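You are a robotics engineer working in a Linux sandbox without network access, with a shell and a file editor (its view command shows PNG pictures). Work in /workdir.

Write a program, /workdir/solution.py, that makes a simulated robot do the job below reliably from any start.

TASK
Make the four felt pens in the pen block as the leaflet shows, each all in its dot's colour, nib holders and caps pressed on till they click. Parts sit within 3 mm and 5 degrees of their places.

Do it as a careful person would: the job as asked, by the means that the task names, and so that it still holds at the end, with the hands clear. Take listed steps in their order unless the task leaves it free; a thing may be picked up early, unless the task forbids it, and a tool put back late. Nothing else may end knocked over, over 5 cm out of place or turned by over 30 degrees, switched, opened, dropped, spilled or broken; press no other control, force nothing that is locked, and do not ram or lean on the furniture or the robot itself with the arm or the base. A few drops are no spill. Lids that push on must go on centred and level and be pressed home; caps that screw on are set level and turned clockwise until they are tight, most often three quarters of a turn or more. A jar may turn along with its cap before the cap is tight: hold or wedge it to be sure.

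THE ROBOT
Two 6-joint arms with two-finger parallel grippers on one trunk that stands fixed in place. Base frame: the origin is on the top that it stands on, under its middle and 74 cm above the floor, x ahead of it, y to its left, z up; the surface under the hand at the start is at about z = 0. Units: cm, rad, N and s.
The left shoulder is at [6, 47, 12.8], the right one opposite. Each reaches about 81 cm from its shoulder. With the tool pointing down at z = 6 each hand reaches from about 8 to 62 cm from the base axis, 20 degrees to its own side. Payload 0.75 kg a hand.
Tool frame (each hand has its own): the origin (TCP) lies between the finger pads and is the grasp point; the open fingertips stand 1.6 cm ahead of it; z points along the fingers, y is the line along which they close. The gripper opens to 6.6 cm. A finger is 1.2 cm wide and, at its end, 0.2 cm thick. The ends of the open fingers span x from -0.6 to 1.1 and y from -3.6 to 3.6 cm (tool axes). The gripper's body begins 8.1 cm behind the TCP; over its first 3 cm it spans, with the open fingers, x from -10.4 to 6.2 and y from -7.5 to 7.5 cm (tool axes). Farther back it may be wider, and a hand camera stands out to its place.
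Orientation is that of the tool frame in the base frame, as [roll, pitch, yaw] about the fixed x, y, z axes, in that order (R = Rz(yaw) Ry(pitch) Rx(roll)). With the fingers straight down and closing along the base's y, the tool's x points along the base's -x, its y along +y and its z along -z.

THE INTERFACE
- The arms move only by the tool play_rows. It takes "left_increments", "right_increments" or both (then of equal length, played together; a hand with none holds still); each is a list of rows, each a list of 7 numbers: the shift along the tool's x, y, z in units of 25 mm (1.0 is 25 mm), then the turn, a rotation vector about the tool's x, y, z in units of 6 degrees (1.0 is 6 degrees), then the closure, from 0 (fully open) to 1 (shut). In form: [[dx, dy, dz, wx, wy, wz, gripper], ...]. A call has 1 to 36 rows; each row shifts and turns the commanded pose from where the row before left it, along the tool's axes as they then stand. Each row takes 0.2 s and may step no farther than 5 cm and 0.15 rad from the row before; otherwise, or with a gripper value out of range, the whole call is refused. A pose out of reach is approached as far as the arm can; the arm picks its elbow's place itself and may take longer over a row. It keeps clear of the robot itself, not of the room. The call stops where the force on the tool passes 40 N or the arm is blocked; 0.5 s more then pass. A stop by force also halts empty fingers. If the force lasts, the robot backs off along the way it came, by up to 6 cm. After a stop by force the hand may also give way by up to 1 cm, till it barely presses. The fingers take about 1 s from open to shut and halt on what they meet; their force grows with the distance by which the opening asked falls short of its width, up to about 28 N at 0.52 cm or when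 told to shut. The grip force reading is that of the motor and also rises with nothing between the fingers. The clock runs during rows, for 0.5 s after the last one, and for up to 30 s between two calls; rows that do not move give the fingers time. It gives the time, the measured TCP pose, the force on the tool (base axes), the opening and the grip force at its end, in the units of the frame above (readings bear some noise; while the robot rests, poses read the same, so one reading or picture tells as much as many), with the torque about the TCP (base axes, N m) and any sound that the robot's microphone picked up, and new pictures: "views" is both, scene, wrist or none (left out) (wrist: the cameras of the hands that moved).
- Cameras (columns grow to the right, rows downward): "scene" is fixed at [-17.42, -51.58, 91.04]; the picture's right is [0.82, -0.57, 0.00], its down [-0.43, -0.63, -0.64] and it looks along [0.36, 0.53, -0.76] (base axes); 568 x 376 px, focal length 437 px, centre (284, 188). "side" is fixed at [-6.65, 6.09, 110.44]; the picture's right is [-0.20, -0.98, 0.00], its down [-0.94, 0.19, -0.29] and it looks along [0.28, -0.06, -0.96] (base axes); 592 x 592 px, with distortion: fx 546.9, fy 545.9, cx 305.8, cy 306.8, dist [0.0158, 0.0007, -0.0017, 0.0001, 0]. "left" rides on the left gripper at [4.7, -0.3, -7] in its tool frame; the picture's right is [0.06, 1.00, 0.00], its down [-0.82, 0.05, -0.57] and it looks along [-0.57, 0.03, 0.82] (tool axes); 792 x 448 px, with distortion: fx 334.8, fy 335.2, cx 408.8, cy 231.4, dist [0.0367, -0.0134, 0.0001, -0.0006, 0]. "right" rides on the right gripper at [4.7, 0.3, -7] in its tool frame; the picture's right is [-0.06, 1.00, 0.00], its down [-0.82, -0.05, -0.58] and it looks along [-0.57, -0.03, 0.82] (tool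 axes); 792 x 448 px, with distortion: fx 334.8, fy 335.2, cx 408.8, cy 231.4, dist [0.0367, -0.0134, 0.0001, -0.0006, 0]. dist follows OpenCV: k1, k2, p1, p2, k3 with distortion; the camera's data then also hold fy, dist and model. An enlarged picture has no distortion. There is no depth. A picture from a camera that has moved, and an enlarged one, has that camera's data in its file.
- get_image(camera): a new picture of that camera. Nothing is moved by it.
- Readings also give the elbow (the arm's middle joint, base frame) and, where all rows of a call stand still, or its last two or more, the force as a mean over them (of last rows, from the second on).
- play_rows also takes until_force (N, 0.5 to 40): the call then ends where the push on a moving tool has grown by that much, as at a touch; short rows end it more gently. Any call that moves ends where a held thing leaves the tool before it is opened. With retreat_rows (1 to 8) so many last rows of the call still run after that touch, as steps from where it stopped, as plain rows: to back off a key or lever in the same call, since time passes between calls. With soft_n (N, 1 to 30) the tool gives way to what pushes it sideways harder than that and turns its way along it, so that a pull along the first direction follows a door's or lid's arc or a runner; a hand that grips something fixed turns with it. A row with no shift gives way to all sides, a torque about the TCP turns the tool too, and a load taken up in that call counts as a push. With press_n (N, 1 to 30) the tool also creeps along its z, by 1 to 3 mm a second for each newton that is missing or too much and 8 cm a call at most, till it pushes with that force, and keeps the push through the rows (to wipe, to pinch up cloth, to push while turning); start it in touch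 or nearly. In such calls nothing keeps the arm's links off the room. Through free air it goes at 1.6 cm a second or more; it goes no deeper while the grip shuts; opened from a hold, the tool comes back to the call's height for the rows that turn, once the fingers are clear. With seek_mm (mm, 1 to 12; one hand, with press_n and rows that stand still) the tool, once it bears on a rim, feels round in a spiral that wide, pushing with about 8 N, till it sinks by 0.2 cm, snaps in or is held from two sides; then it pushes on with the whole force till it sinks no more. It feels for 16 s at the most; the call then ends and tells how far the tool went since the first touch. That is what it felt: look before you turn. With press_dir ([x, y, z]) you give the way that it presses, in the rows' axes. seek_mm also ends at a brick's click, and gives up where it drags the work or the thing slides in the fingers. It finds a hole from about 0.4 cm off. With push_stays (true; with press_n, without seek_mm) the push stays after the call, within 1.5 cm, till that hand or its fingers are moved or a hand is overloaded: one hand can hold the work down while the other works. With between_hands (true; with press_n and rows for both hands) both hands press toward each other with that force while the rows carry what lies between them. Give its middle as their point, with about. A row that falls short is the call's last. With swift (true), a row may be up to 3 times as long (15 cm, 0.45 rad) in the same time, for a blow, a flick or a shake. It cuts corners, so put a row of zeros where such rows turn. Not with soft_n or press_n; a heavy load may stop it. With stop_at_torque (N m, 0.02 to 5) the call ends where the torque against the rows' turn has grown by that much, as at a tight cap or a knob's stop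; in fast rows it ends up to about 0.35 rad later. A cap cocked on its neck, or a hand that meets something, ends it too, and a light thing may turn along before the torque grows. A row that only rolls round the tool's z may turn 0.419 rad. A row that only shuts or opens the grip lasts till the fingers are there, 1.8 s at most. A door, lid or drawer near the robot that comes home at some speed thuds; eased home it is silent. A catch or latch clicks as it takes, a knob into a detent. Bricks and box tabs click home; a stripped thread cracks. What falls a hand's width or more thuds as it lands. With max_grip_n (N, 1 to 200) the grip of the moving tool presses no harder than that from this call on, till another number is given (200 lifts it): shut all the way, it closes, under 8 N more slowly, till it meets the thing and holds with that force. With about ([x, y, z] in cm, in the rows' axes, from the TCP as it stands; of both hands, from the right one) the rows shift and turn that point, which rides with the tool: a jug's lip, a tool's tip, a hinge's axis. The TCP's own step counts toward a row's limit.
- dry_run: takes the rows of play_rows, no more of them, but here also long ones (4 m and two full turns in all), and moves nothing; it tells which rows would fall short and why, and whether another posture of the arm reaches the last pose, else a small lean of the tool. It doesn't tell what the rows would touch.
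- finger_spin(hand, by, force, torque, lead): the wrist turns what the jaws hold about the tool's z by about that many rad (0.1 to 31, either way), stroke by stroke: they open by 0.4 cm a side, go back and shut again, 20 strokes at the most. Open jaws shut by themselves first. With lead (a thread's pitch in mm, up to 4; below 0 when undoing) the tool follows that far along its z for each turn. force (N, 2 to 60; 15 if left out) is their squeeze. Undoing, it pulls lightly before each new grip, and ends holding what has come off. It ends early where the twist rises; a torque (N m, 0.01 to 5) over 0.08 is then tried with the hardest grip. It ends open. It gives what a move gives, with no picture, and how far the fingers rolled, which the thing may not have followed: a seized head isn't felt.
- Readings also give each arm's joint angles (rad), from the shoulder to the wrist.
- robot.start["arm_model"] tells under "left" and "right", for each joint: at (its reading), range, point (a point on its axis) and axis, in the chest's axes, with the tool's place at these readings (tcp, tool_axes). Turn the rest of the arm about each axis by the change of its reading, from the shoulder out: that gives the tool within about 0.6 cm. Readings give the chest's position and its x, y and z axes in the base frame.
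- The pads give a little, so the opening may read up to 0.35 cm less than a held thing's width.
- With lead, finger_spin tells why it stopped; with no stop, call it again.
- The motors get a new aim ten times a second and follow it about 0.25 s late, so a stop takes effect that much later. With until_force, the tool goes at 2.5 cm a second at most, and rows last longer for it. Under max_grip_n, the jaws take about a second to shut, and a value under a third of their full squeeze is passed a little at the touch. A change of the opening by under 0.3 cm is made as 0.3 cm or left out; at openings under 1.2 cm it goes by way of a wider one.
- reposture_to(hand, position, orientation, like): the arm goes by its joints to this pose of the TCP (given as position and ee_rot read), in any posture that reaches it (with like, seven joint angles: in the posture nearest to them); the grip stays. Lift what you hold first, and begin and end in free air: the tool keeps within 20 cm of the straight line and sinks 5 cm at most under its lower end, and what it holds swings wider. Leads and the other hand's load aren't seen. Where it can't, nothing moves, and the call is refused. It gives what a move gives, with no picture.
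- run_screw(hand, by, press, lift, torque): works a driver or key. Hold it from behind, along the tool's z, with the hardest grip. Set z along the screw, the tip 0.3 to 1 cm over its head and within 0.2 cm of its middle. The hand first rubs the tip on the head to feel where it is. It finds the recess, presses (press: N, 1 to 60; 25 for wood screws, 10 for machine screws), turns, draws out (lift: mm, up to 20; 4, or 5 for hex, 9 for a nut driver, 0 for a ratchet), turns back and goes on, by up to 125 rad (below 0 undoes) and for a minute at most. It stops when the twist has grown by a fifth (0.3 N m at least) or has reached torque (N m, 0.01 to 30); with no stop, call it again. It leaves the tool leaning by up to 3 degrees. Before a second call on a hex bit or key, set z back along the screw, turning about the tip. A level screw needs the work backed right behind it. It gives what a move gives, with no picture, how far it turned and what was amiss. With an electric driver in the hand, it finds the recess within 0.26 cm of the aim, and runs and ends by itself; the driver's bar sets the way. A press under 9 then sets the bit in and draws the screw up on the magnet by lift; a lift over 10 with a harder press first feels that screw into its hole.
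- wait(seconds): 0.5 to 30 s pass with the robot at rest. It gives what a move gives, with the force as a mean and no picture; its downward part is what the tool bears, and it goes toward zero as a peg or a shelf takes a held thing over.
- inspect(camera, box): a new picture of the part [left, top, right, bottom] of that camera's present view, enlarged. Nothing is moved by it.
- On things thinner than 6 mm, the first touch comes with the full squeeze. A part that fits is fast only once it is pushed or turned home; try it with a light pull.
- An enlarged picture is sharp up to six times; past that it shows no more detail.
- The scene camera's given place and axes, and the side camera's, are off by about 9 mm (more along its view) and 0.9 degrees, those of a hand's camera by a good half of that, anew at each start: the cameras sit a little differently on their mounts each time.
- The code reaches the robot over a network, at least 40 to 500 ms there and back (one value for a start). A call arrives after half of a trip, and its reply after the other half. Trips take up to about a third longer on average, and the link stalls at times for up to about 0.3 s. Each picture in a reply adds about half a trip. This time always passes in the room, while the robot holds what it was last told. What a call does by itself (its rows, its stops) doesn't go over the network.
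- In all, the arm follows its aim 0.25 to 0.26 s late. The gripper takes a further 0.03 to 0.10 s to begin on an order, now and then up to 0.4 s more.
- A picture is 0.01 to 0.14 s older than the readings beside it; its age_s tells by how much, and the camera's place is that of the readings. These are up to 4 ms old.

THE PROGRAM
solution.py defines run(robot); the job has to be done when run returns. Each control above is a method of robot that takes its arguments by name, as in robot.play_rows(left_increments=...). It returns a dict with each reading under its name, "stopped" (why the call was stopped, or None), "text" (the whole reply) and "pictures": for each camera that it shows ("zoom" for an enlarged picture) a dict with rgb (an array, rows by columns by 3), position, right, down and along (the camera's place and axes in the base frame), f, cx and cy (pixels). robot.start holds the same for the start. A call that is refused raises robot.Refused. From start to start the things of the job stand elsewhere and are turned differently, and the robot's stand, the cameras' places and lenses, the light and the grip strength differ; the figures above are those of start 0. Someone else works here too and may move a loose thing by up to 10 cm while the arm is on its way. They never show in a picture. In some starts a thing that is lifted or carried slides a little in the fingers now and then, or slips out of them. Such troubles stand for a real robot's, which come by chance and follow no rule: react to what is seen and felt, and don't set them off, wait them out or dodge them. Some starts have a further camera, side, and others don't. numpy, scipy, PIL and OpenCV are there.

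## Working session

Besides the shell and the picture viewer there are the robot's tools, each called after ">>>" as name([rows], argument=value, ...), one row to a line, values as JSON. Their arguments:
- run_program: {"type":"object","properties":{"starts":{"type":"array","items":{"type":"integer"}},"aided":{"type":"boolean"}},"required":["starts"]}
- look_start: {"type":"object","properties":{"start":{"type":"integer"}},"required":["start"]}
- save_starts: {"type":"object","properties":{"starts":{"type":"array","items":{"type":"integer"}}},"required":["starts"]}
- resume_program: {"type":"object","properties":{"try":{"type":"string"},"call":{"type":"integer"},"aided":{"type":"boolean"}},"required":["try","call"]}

Start 0 reads:
clock: 0.0
left_position: [34.22, 23.93, 22.4]
left_ee_rot: [3.133, -0.01, 3.138]
left_wrist_force: [0.5, -1.0, 0.5]
left_torque: [-0.01, 0.02, 0.02]
left_gripper_width: 6.59
left_grasp_force: 0.0
left_joint angles: [0.686, 0.026, 0.0, 1.553, 0.0, 1.578, 0.681]
left_elbow: [11.19, 42.69, 42.6]
right_position: [39.6, -47.06, 21.75]
right_ee_rot: [3.14, -0.012, 3.14]
right_wrist_force: [-0.1, 0.0, -0.3]
right_torque: [0.03, 0.02, -0.03]
right_gripper_width: 6.59
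right_grasp_force: 0.1
right_joint angles: [-0.003, -0.068, 0.0, 1.686, 0.0, 1.536, -0.002]
right_elbow: [9.89, -46.99, 43.11]
chest position: [-0.0, -0.02, 12.79]
chest axes: [[1.0, 0.0, 0.0], [0.0, 1.0, 0.0], [0.0, 0.0, 1.0]]
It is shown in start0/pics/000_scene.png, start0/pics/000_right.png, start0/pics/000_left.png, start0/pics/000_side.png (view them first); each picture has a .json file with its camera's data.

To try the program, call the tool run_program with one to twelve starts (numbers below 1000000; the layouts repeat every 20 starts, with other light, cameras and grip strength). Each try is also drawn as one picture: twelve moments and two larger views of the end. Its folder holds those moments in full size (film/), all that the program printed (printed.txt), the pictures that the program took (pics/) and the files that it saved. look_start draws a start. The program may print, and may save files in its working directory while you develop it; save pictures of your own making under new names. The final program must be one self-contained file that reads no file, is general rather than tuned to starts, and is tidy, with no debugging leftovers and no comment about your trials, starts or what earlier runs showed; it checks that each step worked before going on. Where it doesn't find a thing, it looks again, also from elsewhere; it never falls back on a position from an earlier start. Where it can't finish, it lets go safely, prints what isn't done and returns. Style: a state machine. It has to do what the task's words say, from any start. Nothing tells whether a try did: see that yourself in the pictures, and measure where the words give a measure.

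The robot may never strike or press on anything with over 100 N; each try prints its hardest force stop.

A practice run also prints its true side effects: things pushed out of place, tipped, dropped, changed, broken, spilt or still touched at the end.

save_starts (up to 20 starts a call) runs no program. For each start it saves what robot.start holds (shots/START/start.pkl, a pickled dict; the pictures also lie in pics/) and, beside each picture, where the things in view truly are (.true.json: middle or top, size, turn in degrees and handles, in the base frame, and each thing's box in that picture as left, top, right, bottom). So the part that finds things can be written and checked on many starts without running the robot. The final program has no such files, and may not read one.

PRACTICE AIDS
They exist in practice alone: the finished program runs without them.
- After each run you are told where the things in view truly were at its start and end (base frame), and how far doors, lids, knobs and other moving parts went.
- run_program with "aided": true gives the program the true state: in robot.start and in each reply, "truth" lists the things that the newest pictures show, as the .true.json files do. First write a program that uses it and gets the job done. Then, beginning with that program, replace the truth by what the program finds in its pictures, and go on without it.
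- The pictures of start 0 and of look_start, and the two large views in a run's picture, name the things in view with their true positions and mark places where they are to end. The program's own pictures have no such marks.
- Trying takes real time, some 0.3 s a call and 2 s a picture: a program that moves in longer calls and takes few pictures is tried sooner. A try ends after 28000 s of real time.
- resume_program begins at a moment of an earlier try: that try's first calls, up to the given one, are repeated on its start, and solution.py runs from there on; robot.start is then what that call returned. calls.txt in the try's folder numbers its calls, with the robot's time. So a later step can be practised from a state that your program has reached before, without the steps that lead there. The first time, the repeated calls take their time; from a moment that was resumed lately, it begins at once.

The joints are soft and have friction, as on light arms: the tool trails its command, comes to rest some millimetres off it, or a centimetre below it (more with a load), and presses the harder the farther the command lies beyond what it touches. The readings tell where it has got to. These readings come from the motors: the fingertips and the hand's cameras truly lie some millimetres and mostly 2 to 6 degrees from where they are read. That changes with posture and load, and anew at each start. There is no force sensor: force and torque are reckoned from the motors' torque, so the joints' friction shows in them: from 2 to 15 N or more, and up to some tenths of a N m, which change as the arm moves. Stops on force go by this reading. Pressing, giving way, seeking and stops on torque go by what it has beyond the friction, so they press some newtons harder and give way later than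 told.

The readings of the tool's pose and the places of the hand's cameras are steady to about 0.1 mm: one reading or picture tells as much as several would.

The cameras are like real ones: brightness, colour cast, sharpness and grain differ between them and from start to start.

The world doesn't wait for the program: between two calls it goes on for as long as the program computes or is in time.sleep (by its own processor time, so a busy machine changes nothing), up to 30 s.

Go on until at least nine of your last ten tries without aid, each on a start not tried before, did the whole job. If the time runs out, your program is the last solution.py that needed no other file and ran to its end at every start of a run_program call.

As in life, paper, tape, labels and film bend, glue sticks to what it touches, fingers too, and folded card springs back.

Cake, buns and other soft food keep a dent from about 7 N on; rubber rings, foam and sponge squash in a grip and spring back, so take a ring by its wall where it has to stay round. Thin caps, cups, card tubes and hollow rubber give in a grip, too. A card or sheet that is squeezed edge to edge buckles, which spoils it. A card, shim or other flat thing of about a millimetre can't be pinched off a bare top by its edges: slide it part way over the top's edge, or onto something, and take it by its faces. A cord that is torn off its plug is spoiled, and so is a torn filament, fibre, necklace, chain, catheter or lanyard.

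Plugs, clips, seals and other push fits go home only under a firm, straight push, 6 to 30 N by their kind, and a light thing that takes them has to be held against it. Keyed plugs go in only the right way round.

```bash
cd /workdir; ls -laR . | head -50; nproc; free -g; python3 -c "import numpy, scipy, cv2, PIL; print(numpy.__version__, scipy.__version__, cv2.__version__, PIL.__version__)"; python3 --version
```

```text
.:
total 16
drwxr-xr-x  4 agent agent 4096 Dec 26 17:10 .
drwxr-xr-x 22 root  root  4096 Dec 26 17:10 ..
drwxr-xr-x  2 agent agent 4096 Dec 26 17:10 pics
drwxr-xr-x  3 agent agent 4096 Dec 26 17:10 start0

./pics:
total 8
drwxr-xr-x 2 agent agent 4096 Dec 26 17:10 .
drwxr-xr-x 4 agent agent 4096 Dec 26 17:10 ..

./start0:
total 12
drwxr-xr-x 3 agent agent 4096 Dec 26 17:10 .
drwxr-xr-x 4 agent agent 4096 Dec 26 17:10 ..
drwxr-xr-x 2 agent agent 4096 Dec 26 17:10 pics

./start0/pics:
total 1920
drwxr-xr-x 2 agent agent   4096 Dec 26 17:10 .
drwxr-xr-x 3 agent agent   4096 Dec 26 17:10 ..
-rw-r--r-- 1 agent agent    273 Jan  1  1970 000_left.json
-rw-r--r-- 1 agent agent 516747 Jan  1  1970 000_left.png
-rw-r--r-- 1 agent agent    275 Jan  1  1970 000_right.json
-rw-r--r-- 1 agent agent 484557 Jan  1  1970 000_right.png
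-rw-r--r-- 1 agent agent    196 Jan  1  1970 000_scene.json
-rw-r--r-- 1 agent agent 371111 Jan  1  1970 000_scene.png
-rw-r--r-- 1 agent agent    274 Jan  1  1970 000_side.json
-rw-r--r-- 1 agent agent 559083 Jan  1  1970 000_side.png
2
               total        used        free      shared  buff/cache   available
Mem:               3           0           3           0           0           3
Swap:              0           0           0
2.3.5 1.16.1 4.12.0 12.3.0
Python 3.13.15
```

View /workdir/start0/pics/000_scene.png

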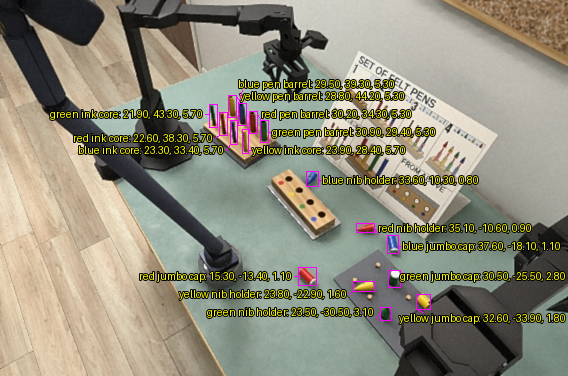

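View /workdir/start0/pics/000_side.png

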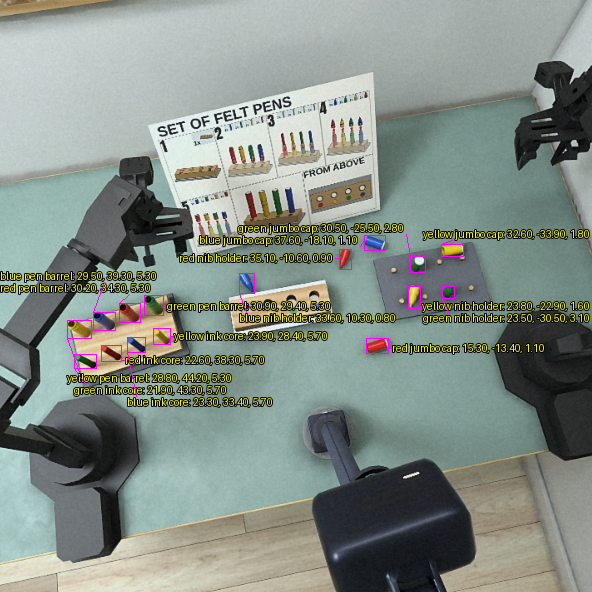

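View /workdir/start0/pics/000_left.png

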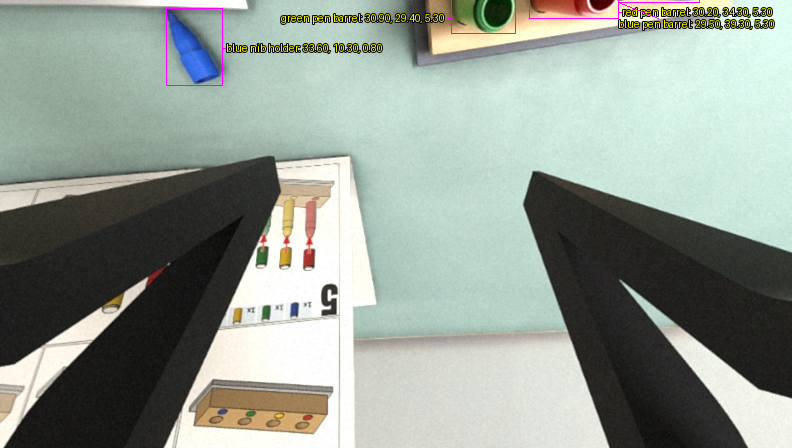

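View /workdir/start0/pics/000_right.png

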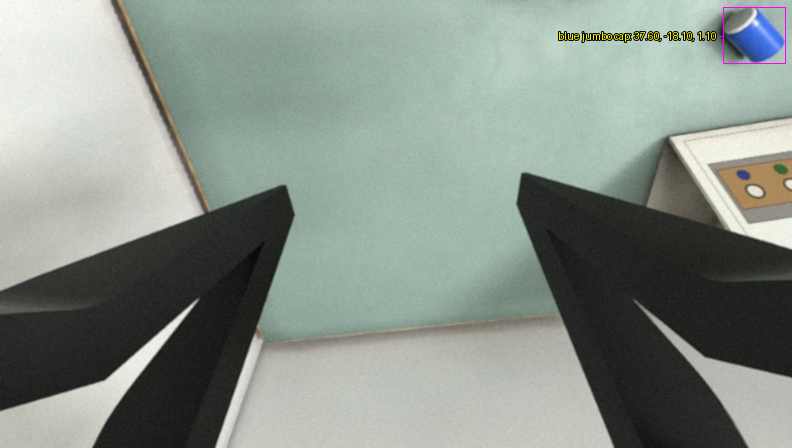

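>>> save_starts(starts=[0,1,2,3,4,5,6,7,8,9,10,11,12,13,14,15,16,17,18,19])

```text
shots/0: start.pkl, pics/000_scene.true.json, pics/000_right.true.json, pics/000_left.true.json, pics/000_side.true.json
shots/1: start.pkl, pics/000_scene.true.json, pics/000_right.true.json, pics/000_left.true.json, pics/000_side.true.json
shots/2: start.pkl, pics/000_scene.true.json, pics/000_right.true.json, pics/000_left.true.json, pics/000_side.true.json
shots/3: start.pkl, pics/000_scene.true.json, pics/000_right.true.json, pics/000_left.true.json, pics/000_side.true.json
shots/4: start.pkl, pics/000_scene.true.json, pics/000_right.true.json, pics/000_left.true.json, pics/000_side.true.json
shots/5: start.pkl, pics/000_scene.true.json, pics/000_right.true.json, pics/000_left.true.json, pics/000_side.true.json
shots/6: start.pkl, pics/000_scene.true.json, pics/000_right.true.json, pics/000_left.true.json, pics/000_side.true.json
shots/7: start.pkl, pics/000_scene.true.json, pics/000_right.true.json, pics/000_left.true.json, pics/000_side.true.json
shots/8: start.pkl, pics/000_scene.true.json, pics/000_right.true.json, pics/000_left.true.json, pics/000_side.true.json
shots/9: start.pkl, pics/000_scene.true.json, pics/000_right.true.json, pics/000_left.true.json, pics/000_side.true.json
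shots/10: start.pkl, pics/000_scene.true.json, pics/000_right.true.json, pics/000_left.true.json, pics/000_side.true.json
shots/11: start.pkl, pics/000_scene.true.json, pics/000_right.true.json, pics/000_left.true.json, pics/000_side.true.json
shots/12: start.pkl, pics/000_scene.true.json, pics/000_right.true.json, pics/000_left.true.json, pics/000_side.true.json
shots/13: start.pkl, pics/000_scene.true.json, pics/000_right.true.json, pics/000_left.true.json, pics/000_side.true.json
shots/14: start.pkl, pics/000_scene.true.json, pics/000_right.true.json, pics/000_left.true.json, pics/000_side.true.json
shots/15: start.pkl, pics/000_scene.true.json, pics/000_right.true.json, pics/000_left.true.json, pics/000_side.true.json
shots/16: start.pkl, pics/000_scene.true.json, pics/000_right.true.json, pics/000_left.true.json, pics/000_side.true.json
shots/17: start.pkl, pics/000_scene.true.json, pics/000_right.true.json, pics/000_left.true.json, pics/000_side.true.json
shots/18: start.pkl, pics/000_scene.true.json, pics/000_right.true.json, pics/000_left.true.json, pics/000_side.true.json
shots/19: start.pkl, pics/000_scene.true.json, pics/000_right.true.json, pics/000_left.true.json, pics/000_side.true.json
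```

```bash
cd /workdir; for f in start0/pics/*.json; do echo $f; cat $f; echo; done; ls -R shots | head -40
```

```text
start0/pics/000_left.json
{"position": [29.6, 23.72, 29.47], "right": [-0.0559, 0.9984, 0.0095], "down": [0.8237, 0.0408, 0.5655], "along": [0.5642, 0.0395, -0.8246], "f": 334.8, "cx": 408.8, "cy": 231.4, "fy": 335.2, "dist": [0.0367, -0.0134, 0.0001, -0.0006, 0], "model": "radial", "age_s": 0.135}
start0/pics/000_right.json
{"position": [35.05, -46.77, 28.79], "right": [0.061, 0.9981, -0.0005], "down": [0.8242, -0.0501, 0.5641], "along": [0.563, -0.0349, -0.8257], "f": 334.8, "cx": 408.8, "cy": 231.4, "fy": 335.2, "dist": [0.0367, -0.0134, 0.0001, -0.0006, 0], "model": "radial", "age_s": 0.114}
start0/pics/000_scene.json
{"position": [-17.42, -51.58, 91.04], "right": [0.8245, -0.5659, 0.0], "down": [-0.4329, -0.6306, -0.6441], "along": [0.3645, 0.531, -0.7649], "f": 437.4, "cx": 284.0, "cy": 188.0, "age_s": 0.116}
start0/pics/000_side.json
{"position": [-6.65, 6.09, 110.44], "right": [-0.1953, -0.9807, 0.0], "down": [-0.9399, 0.1872, -0.2856], "along": [0.2801, -0.0558, -0.9584], "f": 546.9, "cx": 305.8, "cy": 306.8, "fy": 545.9, "dist": [0.0158, 0.0007, -0.0017, 0.0001, 0], "model": "radial", "age_s": 0.128}
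shots:
0
1
10
11
12
13
14
15
16
17
18
19
2
3
4
5
6
7
8
9

shots/0:
pics
start.pkl

shots/0/pics:
000_left.json
000_left.png
000_left.true.json
000_right.json
000_right.png
000_right.true.json
000_scene.json
000_scene.png
000_scene.true.json
000_side.json
000_side.png
000_side.true.json
```

```bash
cd /workdir; cat shots/0/pics/000_scene.true.json; echo; python3 -c "
import pickle
s=pickle.load(open('shots/0/start.pkl','rb'))
for k,v in s.items():
    if k=='pictures':
        for c,p in v.items(): print(c,{a:(b if a!='rgb' else b.shape) for a,b in p.items()})
    else: print(k,':',v)
"; ls shots/*/pics/*side.png
```

```text
{"time_s": 0.0, "things": [{"name": "red pen barrel", "centre": [30.2, 34.3, 5.3], "size": [2.0, 2.0, 8.9], "yaw": -82.0, "tilt": 0, "foot_top_z": [0.8, 9.7], "box": [249, 111, 257, 133]}, {"name": "red ink core", "centre": [22.6, 38.3, 5.7], "size": [1.2, 1.2, 9.8], "yaw": -82.0, "tilt": 0, "foot_top_z": [0.8, 10.6], "box": [219, 112, 227, 135]}, {"name": "yellow pen barrel", "centre": [28.8, 44.2, 5.3], "size": [2.0, 2.0, 8.9], "yaw": -82.0, "tilt": 0, "foot_top_z": [0.8, 9.7], "box": [228, 95, 236, 117]}, {"name": "yellow ink core", "centre": [23.9, 28.4, 5.7], "size": [1.2, 1.2, 9.8], "yaw": -82.0, "tilt": 0, "foot_top_z": [0.8, 10.6], "box": [242, 129, 248, 153]}, {"name": "green pen barrel", "centre": [30.9, 29.4, 5.3], "size": [2.0, 2.0, 8.9], "yaw": -82.0, "tilt": 0, "foot_top_z": [0.8, 9.7], "box": [260, 120, 268, 142]}, {"name": "green ink core", "centre": [21.9, 43.3, 5.7], "size": [1.2, 1.2, 9.8], "yaw": -82.0, "tilt": 0, "foot_top_z": [0.8, 10.6], "box": [209, 104, 217, 127]}, {"name": "blue pen barrel", "centre": [29.5, 39.3, 5.3], "size": [2.0, 2.0, 8.9], "yaw": -82.0, "tilt": 0, "foot_top_z": [0.8, 9.7], "box": [238, 103, 246, 125]},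 {"name": "blue ink core", "centre": [23.3, 33.4, 5.7], "size": [1.2, 1.2, 9.8], "yaw": -82.0, "tilt": 0, "foot_top_z": [0.8, 10.6], "box": [230, 120, 237, 144]}, {"name": "red nib holder", "centre": [35.1, -10.6, 0.9], "size": [2.0, 2.0, 4.5], "yaw": 151.0, "tilt": 101, "foot_top_z": [-0.6, 2.3], "box": [356, 223, 374, 232]}, {"name": "red jumbo cap", "centre": [15.3, -13.4, 1.1], "size": [2.1, 2.1, 4.0], "yaw": 97.0, "tilt": 90, "foot_top_z": [0.0, 2.1], "box": [298, 267, 316, 285]}, {"name": "yellow nib holder", "centre": [23.8, -22.9, 1.6], "size": [2.0, 2.0, 4.5], "yaw": 100.0, "tilt": 101, "foot_top_z": [0.0, 3.3], "box": [353, 281, 374, 291]}, {"name": "yellow jumbo cap", "centre": [32.6, -33.9, 1.8], "size": [2.1, 2.1, 4.0], "yaw": 0.0, "tilt": 90, "foot_top_z": [0.5, 3.1], "box": [416, 294, 430, 309]}, {"name": "green nib holder", "centre": [23.5, -30.5, 3.1], "size": [2.0, 2.0, 4.5], "yaw": -90.0, "tilt": 0, "foot_top_z": [0.8, 5.3], "box": [380, 307, 391, 320]}, {"name": "green jumbo cap", "centre": [30.5, -25.5, 2.8], "size": [2.1, 2.1, 4.0], "yaw": -90.0, "tilt": 0, "foot_top_z": [0.8, 4.9], "box": [388, 270, 400, 287]}, {"name": "blue nib holder", "centre": [33.6, 10.3, 0.8], "size": [2.0, 2.0, 4.5], "yaw": 147.0, "tilt": 101, "foot_top_z": [-0.8, 2.5], "box": [306, 171, 318, 186]}, {"name": "blue jumbo cap", "centre": [37.6, -18.1, 1.1], "size": [2.1, 2.1, 4.0], "yaw": 57.0, "tilt": 90, "foot_top_z": [0.0, 2.1], "box": [387, 235, 398, 253]}]}
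stopped : None
text : clock: 0.0
left_position: [34.22, 23.93, 22.4]
left_ee_rot: [3.133, -0.01, 3.138]
left_wrist_force: [0.5, -1.0, 0.5]
left_torque: [-0.01, 0.02, 0.02]
left_gripper_width: 6.59
left_grasp_force: 0.0
left_joint angles: [0.686, 0.026, 0.0, 1.553, 0.0, 1.578, 0.681]
left_elbow: [11.19, 42.69, 42.6]
right_position: [39.6, -47.06, 21.75]
right_ee_rot: [3.14, -0.012, 3.14]
right_wrist_force: [-0.1, 0.0, -0.3]
right_torque: [0.03, 0.02, -0.03]
right_gripper_width: 6.59
right_grasp_force: 0.1
right_joint angles: [-0.003, -0.068, 0.0, 1.686, 0.0, 1.536, -0.002]
right_elbow: [9.89, -46.99, 43.11]
chest position: [-0.0, -0.02, 12.79]
chest axes: [[1.0, 0.0, 0.0], [0.0, 1.0, 0.0], [0.0, 0.0, 1.0]]
clock : 0.0
left_position : [34.22, 23.93, 22.4]
left_ee_rot : [3.133, -0.01, 3.138]
left_wrist_force : [0.5, -1.0, 0.5]
left_torque : [-0.01, 0.02, 0.02]
left_gripper_width : 6.59
left_grasp_force : 0.0
left_joint angles : [0.686, 0.026, 0.0, 1.553, 0.0, 1.578, 0.681]
left_elbow : [11.19, 42.69, 42.6]
right_position : [39.6, -47.06, 21.75]
right_ee_rot : [3.14, -0.012, 3.14]
right_wrist_force : [-0.1, 0.0, -0.3]
right_torque : [0.03, 0.02, -0.03]
right_gripper_width : 6.59
right_grasp_force : 0.1
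right_joint angles : [-0.003, -0.068, 0.0, 1.686, 0.0, 1.536, -0.002]
right_elbow : [9.89, -46.99, 43.11]
chest position : [-0.0, -0.02, 12.79]
chest axes : [[1.0, 0.0, 0.0], [0.0, 1.0, 0.0], [0.0, 0.0, 1.0]]
scene {'position': array([-17.42, -51.58,  91.04]), 'right': array([ 0.8245, -0.5659,  0.    ]), 'down': array([-0.4329, -0.6306, -0.6441]), 'along': array([ 0.3645,  0.531 , -0.7649]), 'f': 437.4, 'cx': 284.0, 'cy': 188.0, 'age_s': 0.116, 'rgb': (376, 568, 3)}
right {'position': array([ 35.05, -46.77,  28.79]), 'right': array([ 6.100e-02,  9.981e-01, -5.000e-04]), 'down': array([ 0.8242, -0.0501,  0.5641]), 'along': array([ 0.563 , -0.0349, -0.8257]), 'f': 334.8, 'cx': 408.8, 'cy': 231.4, 'fy': 335.2, 'dist': array([ 0.0367, -0.0134,  0.0001, -0.0006,  0.    ]), 'model': 'radial', 'age_s': 0.114, 'rgb': (448, 792, 3)}
left {'position': array([29.6 , 23.72, 29.47]), 'right': array([-0.0559,  0.9984,  0.0095]), 'down': array([0.8237, 0.0408, 0.5655]), 'along': array([ 0.5642,  0.0395, -0.8246]), 'f': 334.8, 'cx': 408.8, 'cy': 231.4, 'fy': 335.2, 'dist': array([ 0.0367, -0.0134,  0.0001, -0.0006,  0.    ]), 'model': 'radial', 'age_s': 0.135, 'rgb': (448, 792, 3)}
side {'position': array([ -6.65,   6.09, 110.44]), 'right': array([-0.1953, -0.9807,  0.    ]), 'down': array([-0.9399,  0.1872, -0.2856]), 'along': array([ 0.2801, -0.0558, -0.9584]), 'f': 546.9, 'cx': 305.8, 'cy': 306.8, 'fy': 545.9, 'dist': array([ 0.0158,  0.0007, -0.0017,  0.0001,  0.    ]), 'model': 'radial', 'age_s': 0.128, 'rgb': (592, 592, 3)}
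arm_model : {'left': {'at': [0.68557, 0.02548, 0.0, 1.55352, 0.00017, 1.57725, 0.68085], 'range': [[-3.05433, 3.05433], [-1.81514, 1.22173], [0.0, 0.0], [0.03491, 3.10669], [-3.05433, 3.05433], [-1.8326, 2.19911], [-3.05433, 3.05433]], 'point': [[6.0, 47.0, -4.8], [6.0, 47.0, 0.0], [6.0, 47.0, 0.0], [11.2, 42.75, 29.84], [26.68, 30.08, 29.68], [34.42, 23.75, 29.59], [34.3, 23.85, 19.12]], 'axis': [[0.0, 0.0, -1.0], [0.6331, 0.7741, 0.0], [0.0, 0.0, 0.0], [0.6331, 0.7741, 0.0], [-0.774, 0.6331, 0.0083], [0.6331, 0.7741, -0.0002], [0.0115, -0.0092, 0.9999]], 'slides': [False, False, False, False, False, False, False], 'tcp': [34.2, 23.94, 9.62], 'tool_axes': [[-0.9999, 0.0039, 0.0108], [0.004, 1.0, 0.0091], [-0.0107, 0.0092, -0.9999]]}, 'right': {'at': [-0.00262, -0.06894, 0.0, 1.68669, 0.00087, 1.53676, -0.00227], 'range': [[-3.05433, 3.05433], [-1.81514, 1.22173], [0.0, 0.0], [0.03491, 3.10669], [-3.05433, 3.05433], [-1.8326, 2.19911], [-3.05433, 3.05433]], 'point': [[6.0, -47.0, -4.8], [6.0, -47.0, 0.0], [6.0, -47.0, 0.0], [9.88, -47.01, 30.34], [29.85, -47.06, 29.4], [39.84, -47.09, 28.94], [39.71, -47.08, 18.46]], 'axis': [[0.0, 0.0, 1.0], [0.0026, 1.0, 0.0], [0.0, 0.0, 0.0], [0.0026, 1.0, 0.0], [0.9989, -0.0026, -0.0469], [0.0027, 1.0, 0.0009], [-0.0129, 0.0009, -0.9999]], 'slides': [False, False, False, False, False, False, False], 'tcp': [39.59, -47.07, 8.96], 'tool_axes': [[-0.9999, 0.0012, 0.0121], [0.0013, 1.0, 0.0009], [-0.0121, 0.0009, -0.9999]]}}
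shots/0/pics/000_side.png
shots/1/pics/000_side.png
shots/10/pics/000_side.png
shots/11/pics/000_side.png
shots/12/pics/000_side.png
shots/13/pics/000_side.png
shots/14/pics/000_side.png
shots/15/pics/000_side.png
shots/16/pics/000_side.png
shots/17/pics/000_side.png
shots/18/pics/000_side.png
shots/19/pics/000_side.png
shots/2/pics/000_side.png
shots/3/pics/000_side.png
shots/4/pics/000_side.png
shots/5/pics/000_side.png
shots/6/pics/000_side.png
shots/7/pics/000_side.png
shots/8/pics/000_side.png
shots/9/pics/000_side.png
```

```bash
cd /workdir; mkdir -p dev viz; cat > dev/sheet.py <<'E'
import pickle, numpy as np, cv2, sys
from PIL import Image
def load(i): return pickle.load(open(f'/workdir/shots/{i}/start.pkl','rb'))
for cam in ['scene','side']:
    for g in range(0,20,6):
        ims=[]
        for i in range(g,min(g+6,20)):
            s=load(i); im=s['pictures'][cam]['rgb'].copy()
            cv2.putText(im,str(i),(5,25),0,1,(255,0,0),2)
            ims.append(im)
        H=max(a.shape[0] for a in ims);W=max(a.shape[1] for a in ims)
        out=np.zeros((2*H,3*W,3),np.uint8)
        for k,a in enumerate(ims): out[(k//3)*H:(k//3)*H+a.shape[0],(k%3)*W:(k%3)*W+a.shape[1]]=a
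        Image.fromarray(out).save(f'viz/{cam}_{g}.png')
for i in range(20):
    s=load(i)
    print(i,[(c,p['rgb'].shape[:2],np.round(p['position'],1).tolist(),p['f']) for c,p in s['pictures'].items() if c in('scene','side')], s['left_position'],s['right_position'],s['chest position'])
E
python3 dev/sheet.py
```

```text
0 [('scene', (376, 568), [-17.4, -51.6, 91.0], 437.4), ('side', (592, 592), [-6.6, 6.1, 110.4], 546.9)] [34.22, 23.93, 22.4] [39.6, -47.06, 21.75] [-0.0, -0.02, 12.79]
1 [('scene', (376, 568), [-28.2, 109.9, 133.1], 516.5), ('side', (592, 592), [-53.5, 47.7, 39.2], 523.2)] [33.59, 10.74, 25.8] [32.4, -13.83, 22.38] [0.0, -0.02, 12.8]
2 [('scene', (376, 568), [-72.3, 150.1, 143.2], 516.5), ('side', (592, 592), [-2.9, -9.4, 108.3], 529.6)] [32.69, 13.24, 22.31] [32.7, -13.22, 22.29] [-0.01, 0.01, 12.79]
3 [('scene', (376, 568), [-16.6, -45.2, 92.8], 430.3), ('side', (592, 592), [-22.8, 5.3, 140.5], 701.4)] [29.5, 19.58, 30.65] [39.68, -47.06, 30.07] [-0.0, -0.01, 12.82]
4 [('scene', (376, 568), [53.5, 66.3, 74.8], 386.1), ('side', (592, 592), [-20.6, 112.0, 56.6], 815.0)] [31.21, 16.62, 26.4] [33.87, -9.81, 22.27] [0.01, -0.0, 12.82]
5 [('scene', (376, 568), [-23.6, 43.2, 72.4], 489.1), ('side', (592, 592), [0.7, -14.4, 106.3], 505.5)] [35.0, 4.28, 22.19] [42.98, -41.9, 25.35] [0.01, -0.0, 12.79]
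6 [('scene', (376, 568), [-43.7, -56.5, 65.2], 473.9), ('side', (592, 592), [29.2, -31.8, 145.4], 678.9)] [36.15, 20.9, 22.38] [32.83, -12.83, 24.32] [0.01, -0.02, 12.82]
7 [('scene', (376, 568), [-29.6, -40.3, 86.4], 481.8), ('side', (592, 592), [36.3, 24.6, 146.9], 731.6)] [30.29, 18.25, 29.68] [34.76, -6.04, 22.23] [0.02, 0.0, 12.8]
8 [('scene', (376, 568), [6.0, 52.2, 92.1], 436.1), ('side', (592, 592), [39.9, 33.5, 140.4], 742.7)] [35.49, 21.97, 22.38] [34.58, -6.9, 22.22] [0.01, -0.0, 12.8]
9 [('scene', (376, 568), [60.7, 70.7, 79.4], 433.6), ('side', (592, 592), [-8.0, 96.8, 101.2], 815.0)] [29.66, 19.2, 25.93] [27.53, -8.67, 27.16] [-0.0, 0.0, 12.79]
10 [('scene', (376, 568), [-18.4, 108.5, 142.6], 516.5), ('side', (592, 592), [-11.8, -12.3, 108.6], 554.5)] [33.99, 9.42, 25.74] [31.93, -14.97, 22.41] [-0.0, -0.01, 12.81]
11 [('scene', (376, 568), [-35.9, 37.8, 77.1], 483.4), ('side', (592, 592), [17.6, -33.2, 110.5], 554.5)] [34.19, 8.41, 22.28] [31.23, -16.38, 22.39] [-0.01, -0.0, 12.81]
12 [('scene', (376, 568), [-25.7, -62.8, 85.0], 414.4), ('side', (592, 592), [-8.3, 3.8, 105.2], 546.3)] [34.28, 8.21, 22.26] [28.94, -20.28, 29.96] [-0.02, -0.0, 12.8]
13 [('scene', (376, 568), [3.3, 107.5, 142.1], 516.5), ('side', (592, 592), [9.4, 58.7, 85.4], 654.5)] [31.75, 15.48, 22.36] [34.05, -9.04, 22.27] [-0.0, 0.01, 12.8]
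14 [('scene', (376, 568), [-4.6, 85.8, 102.6], 516.5), ('side', (592, 592), [58.2, -1.1, 141.4], 734.7)] [31.51, 15.92, 22.38] [33.13, -12.15, 24.8] [0.01, -0.01, 12.8]
15 [('scene', (376, 568), [-38.1, 104.7, 137.5], 516.5), ('side', (592, 592), [17.7, -27.8, 107.3], 547.4)] [36.67, 19.84, 22.37] [34.45, -7.86, 22.27] [0.0, -0.01, 12.8]
16 [('scene', (376, 568), [59.5, -45.1, 95.8], 329.7), ('side', (592, 592), [-34.8, 83.8, 156.0], 815.0)] [30.28, 18.22, 25.92] [33.8, -10.16, 22.26] [0.01, 0.02, 12.79]
17 [('scene', (376, 568), [-24.8, -64.1, 78.5], 441.4), ('side', (592, 592), [38.4, 6.5, 107.7], 583.2)] [28.73, 2.88, 26.2] [41.55, -36.61, 25.99] [0.01, -0.02, 12.78]
18 [('scene', (376, 568), [-7.6, -1.2, 64.5], 221.6), ('side', (592, 592), [60.4, -8.3, 148.9], 686.4)] [34.08, 9.16, 22.3] [33.32, -25.18, 27.8] [0.01, 0.0, 12.8]
19 [('scene', (376, 568), [-15.8, 53.6, 89.4], 512.5), ('side', (592, 592), [-6.4, -33.5, 114.8], 578.5)] [39.69, 46.95, 28.92] [36.22, -47.27, 29.52] [-0.02, -0.0, 12.81]
```

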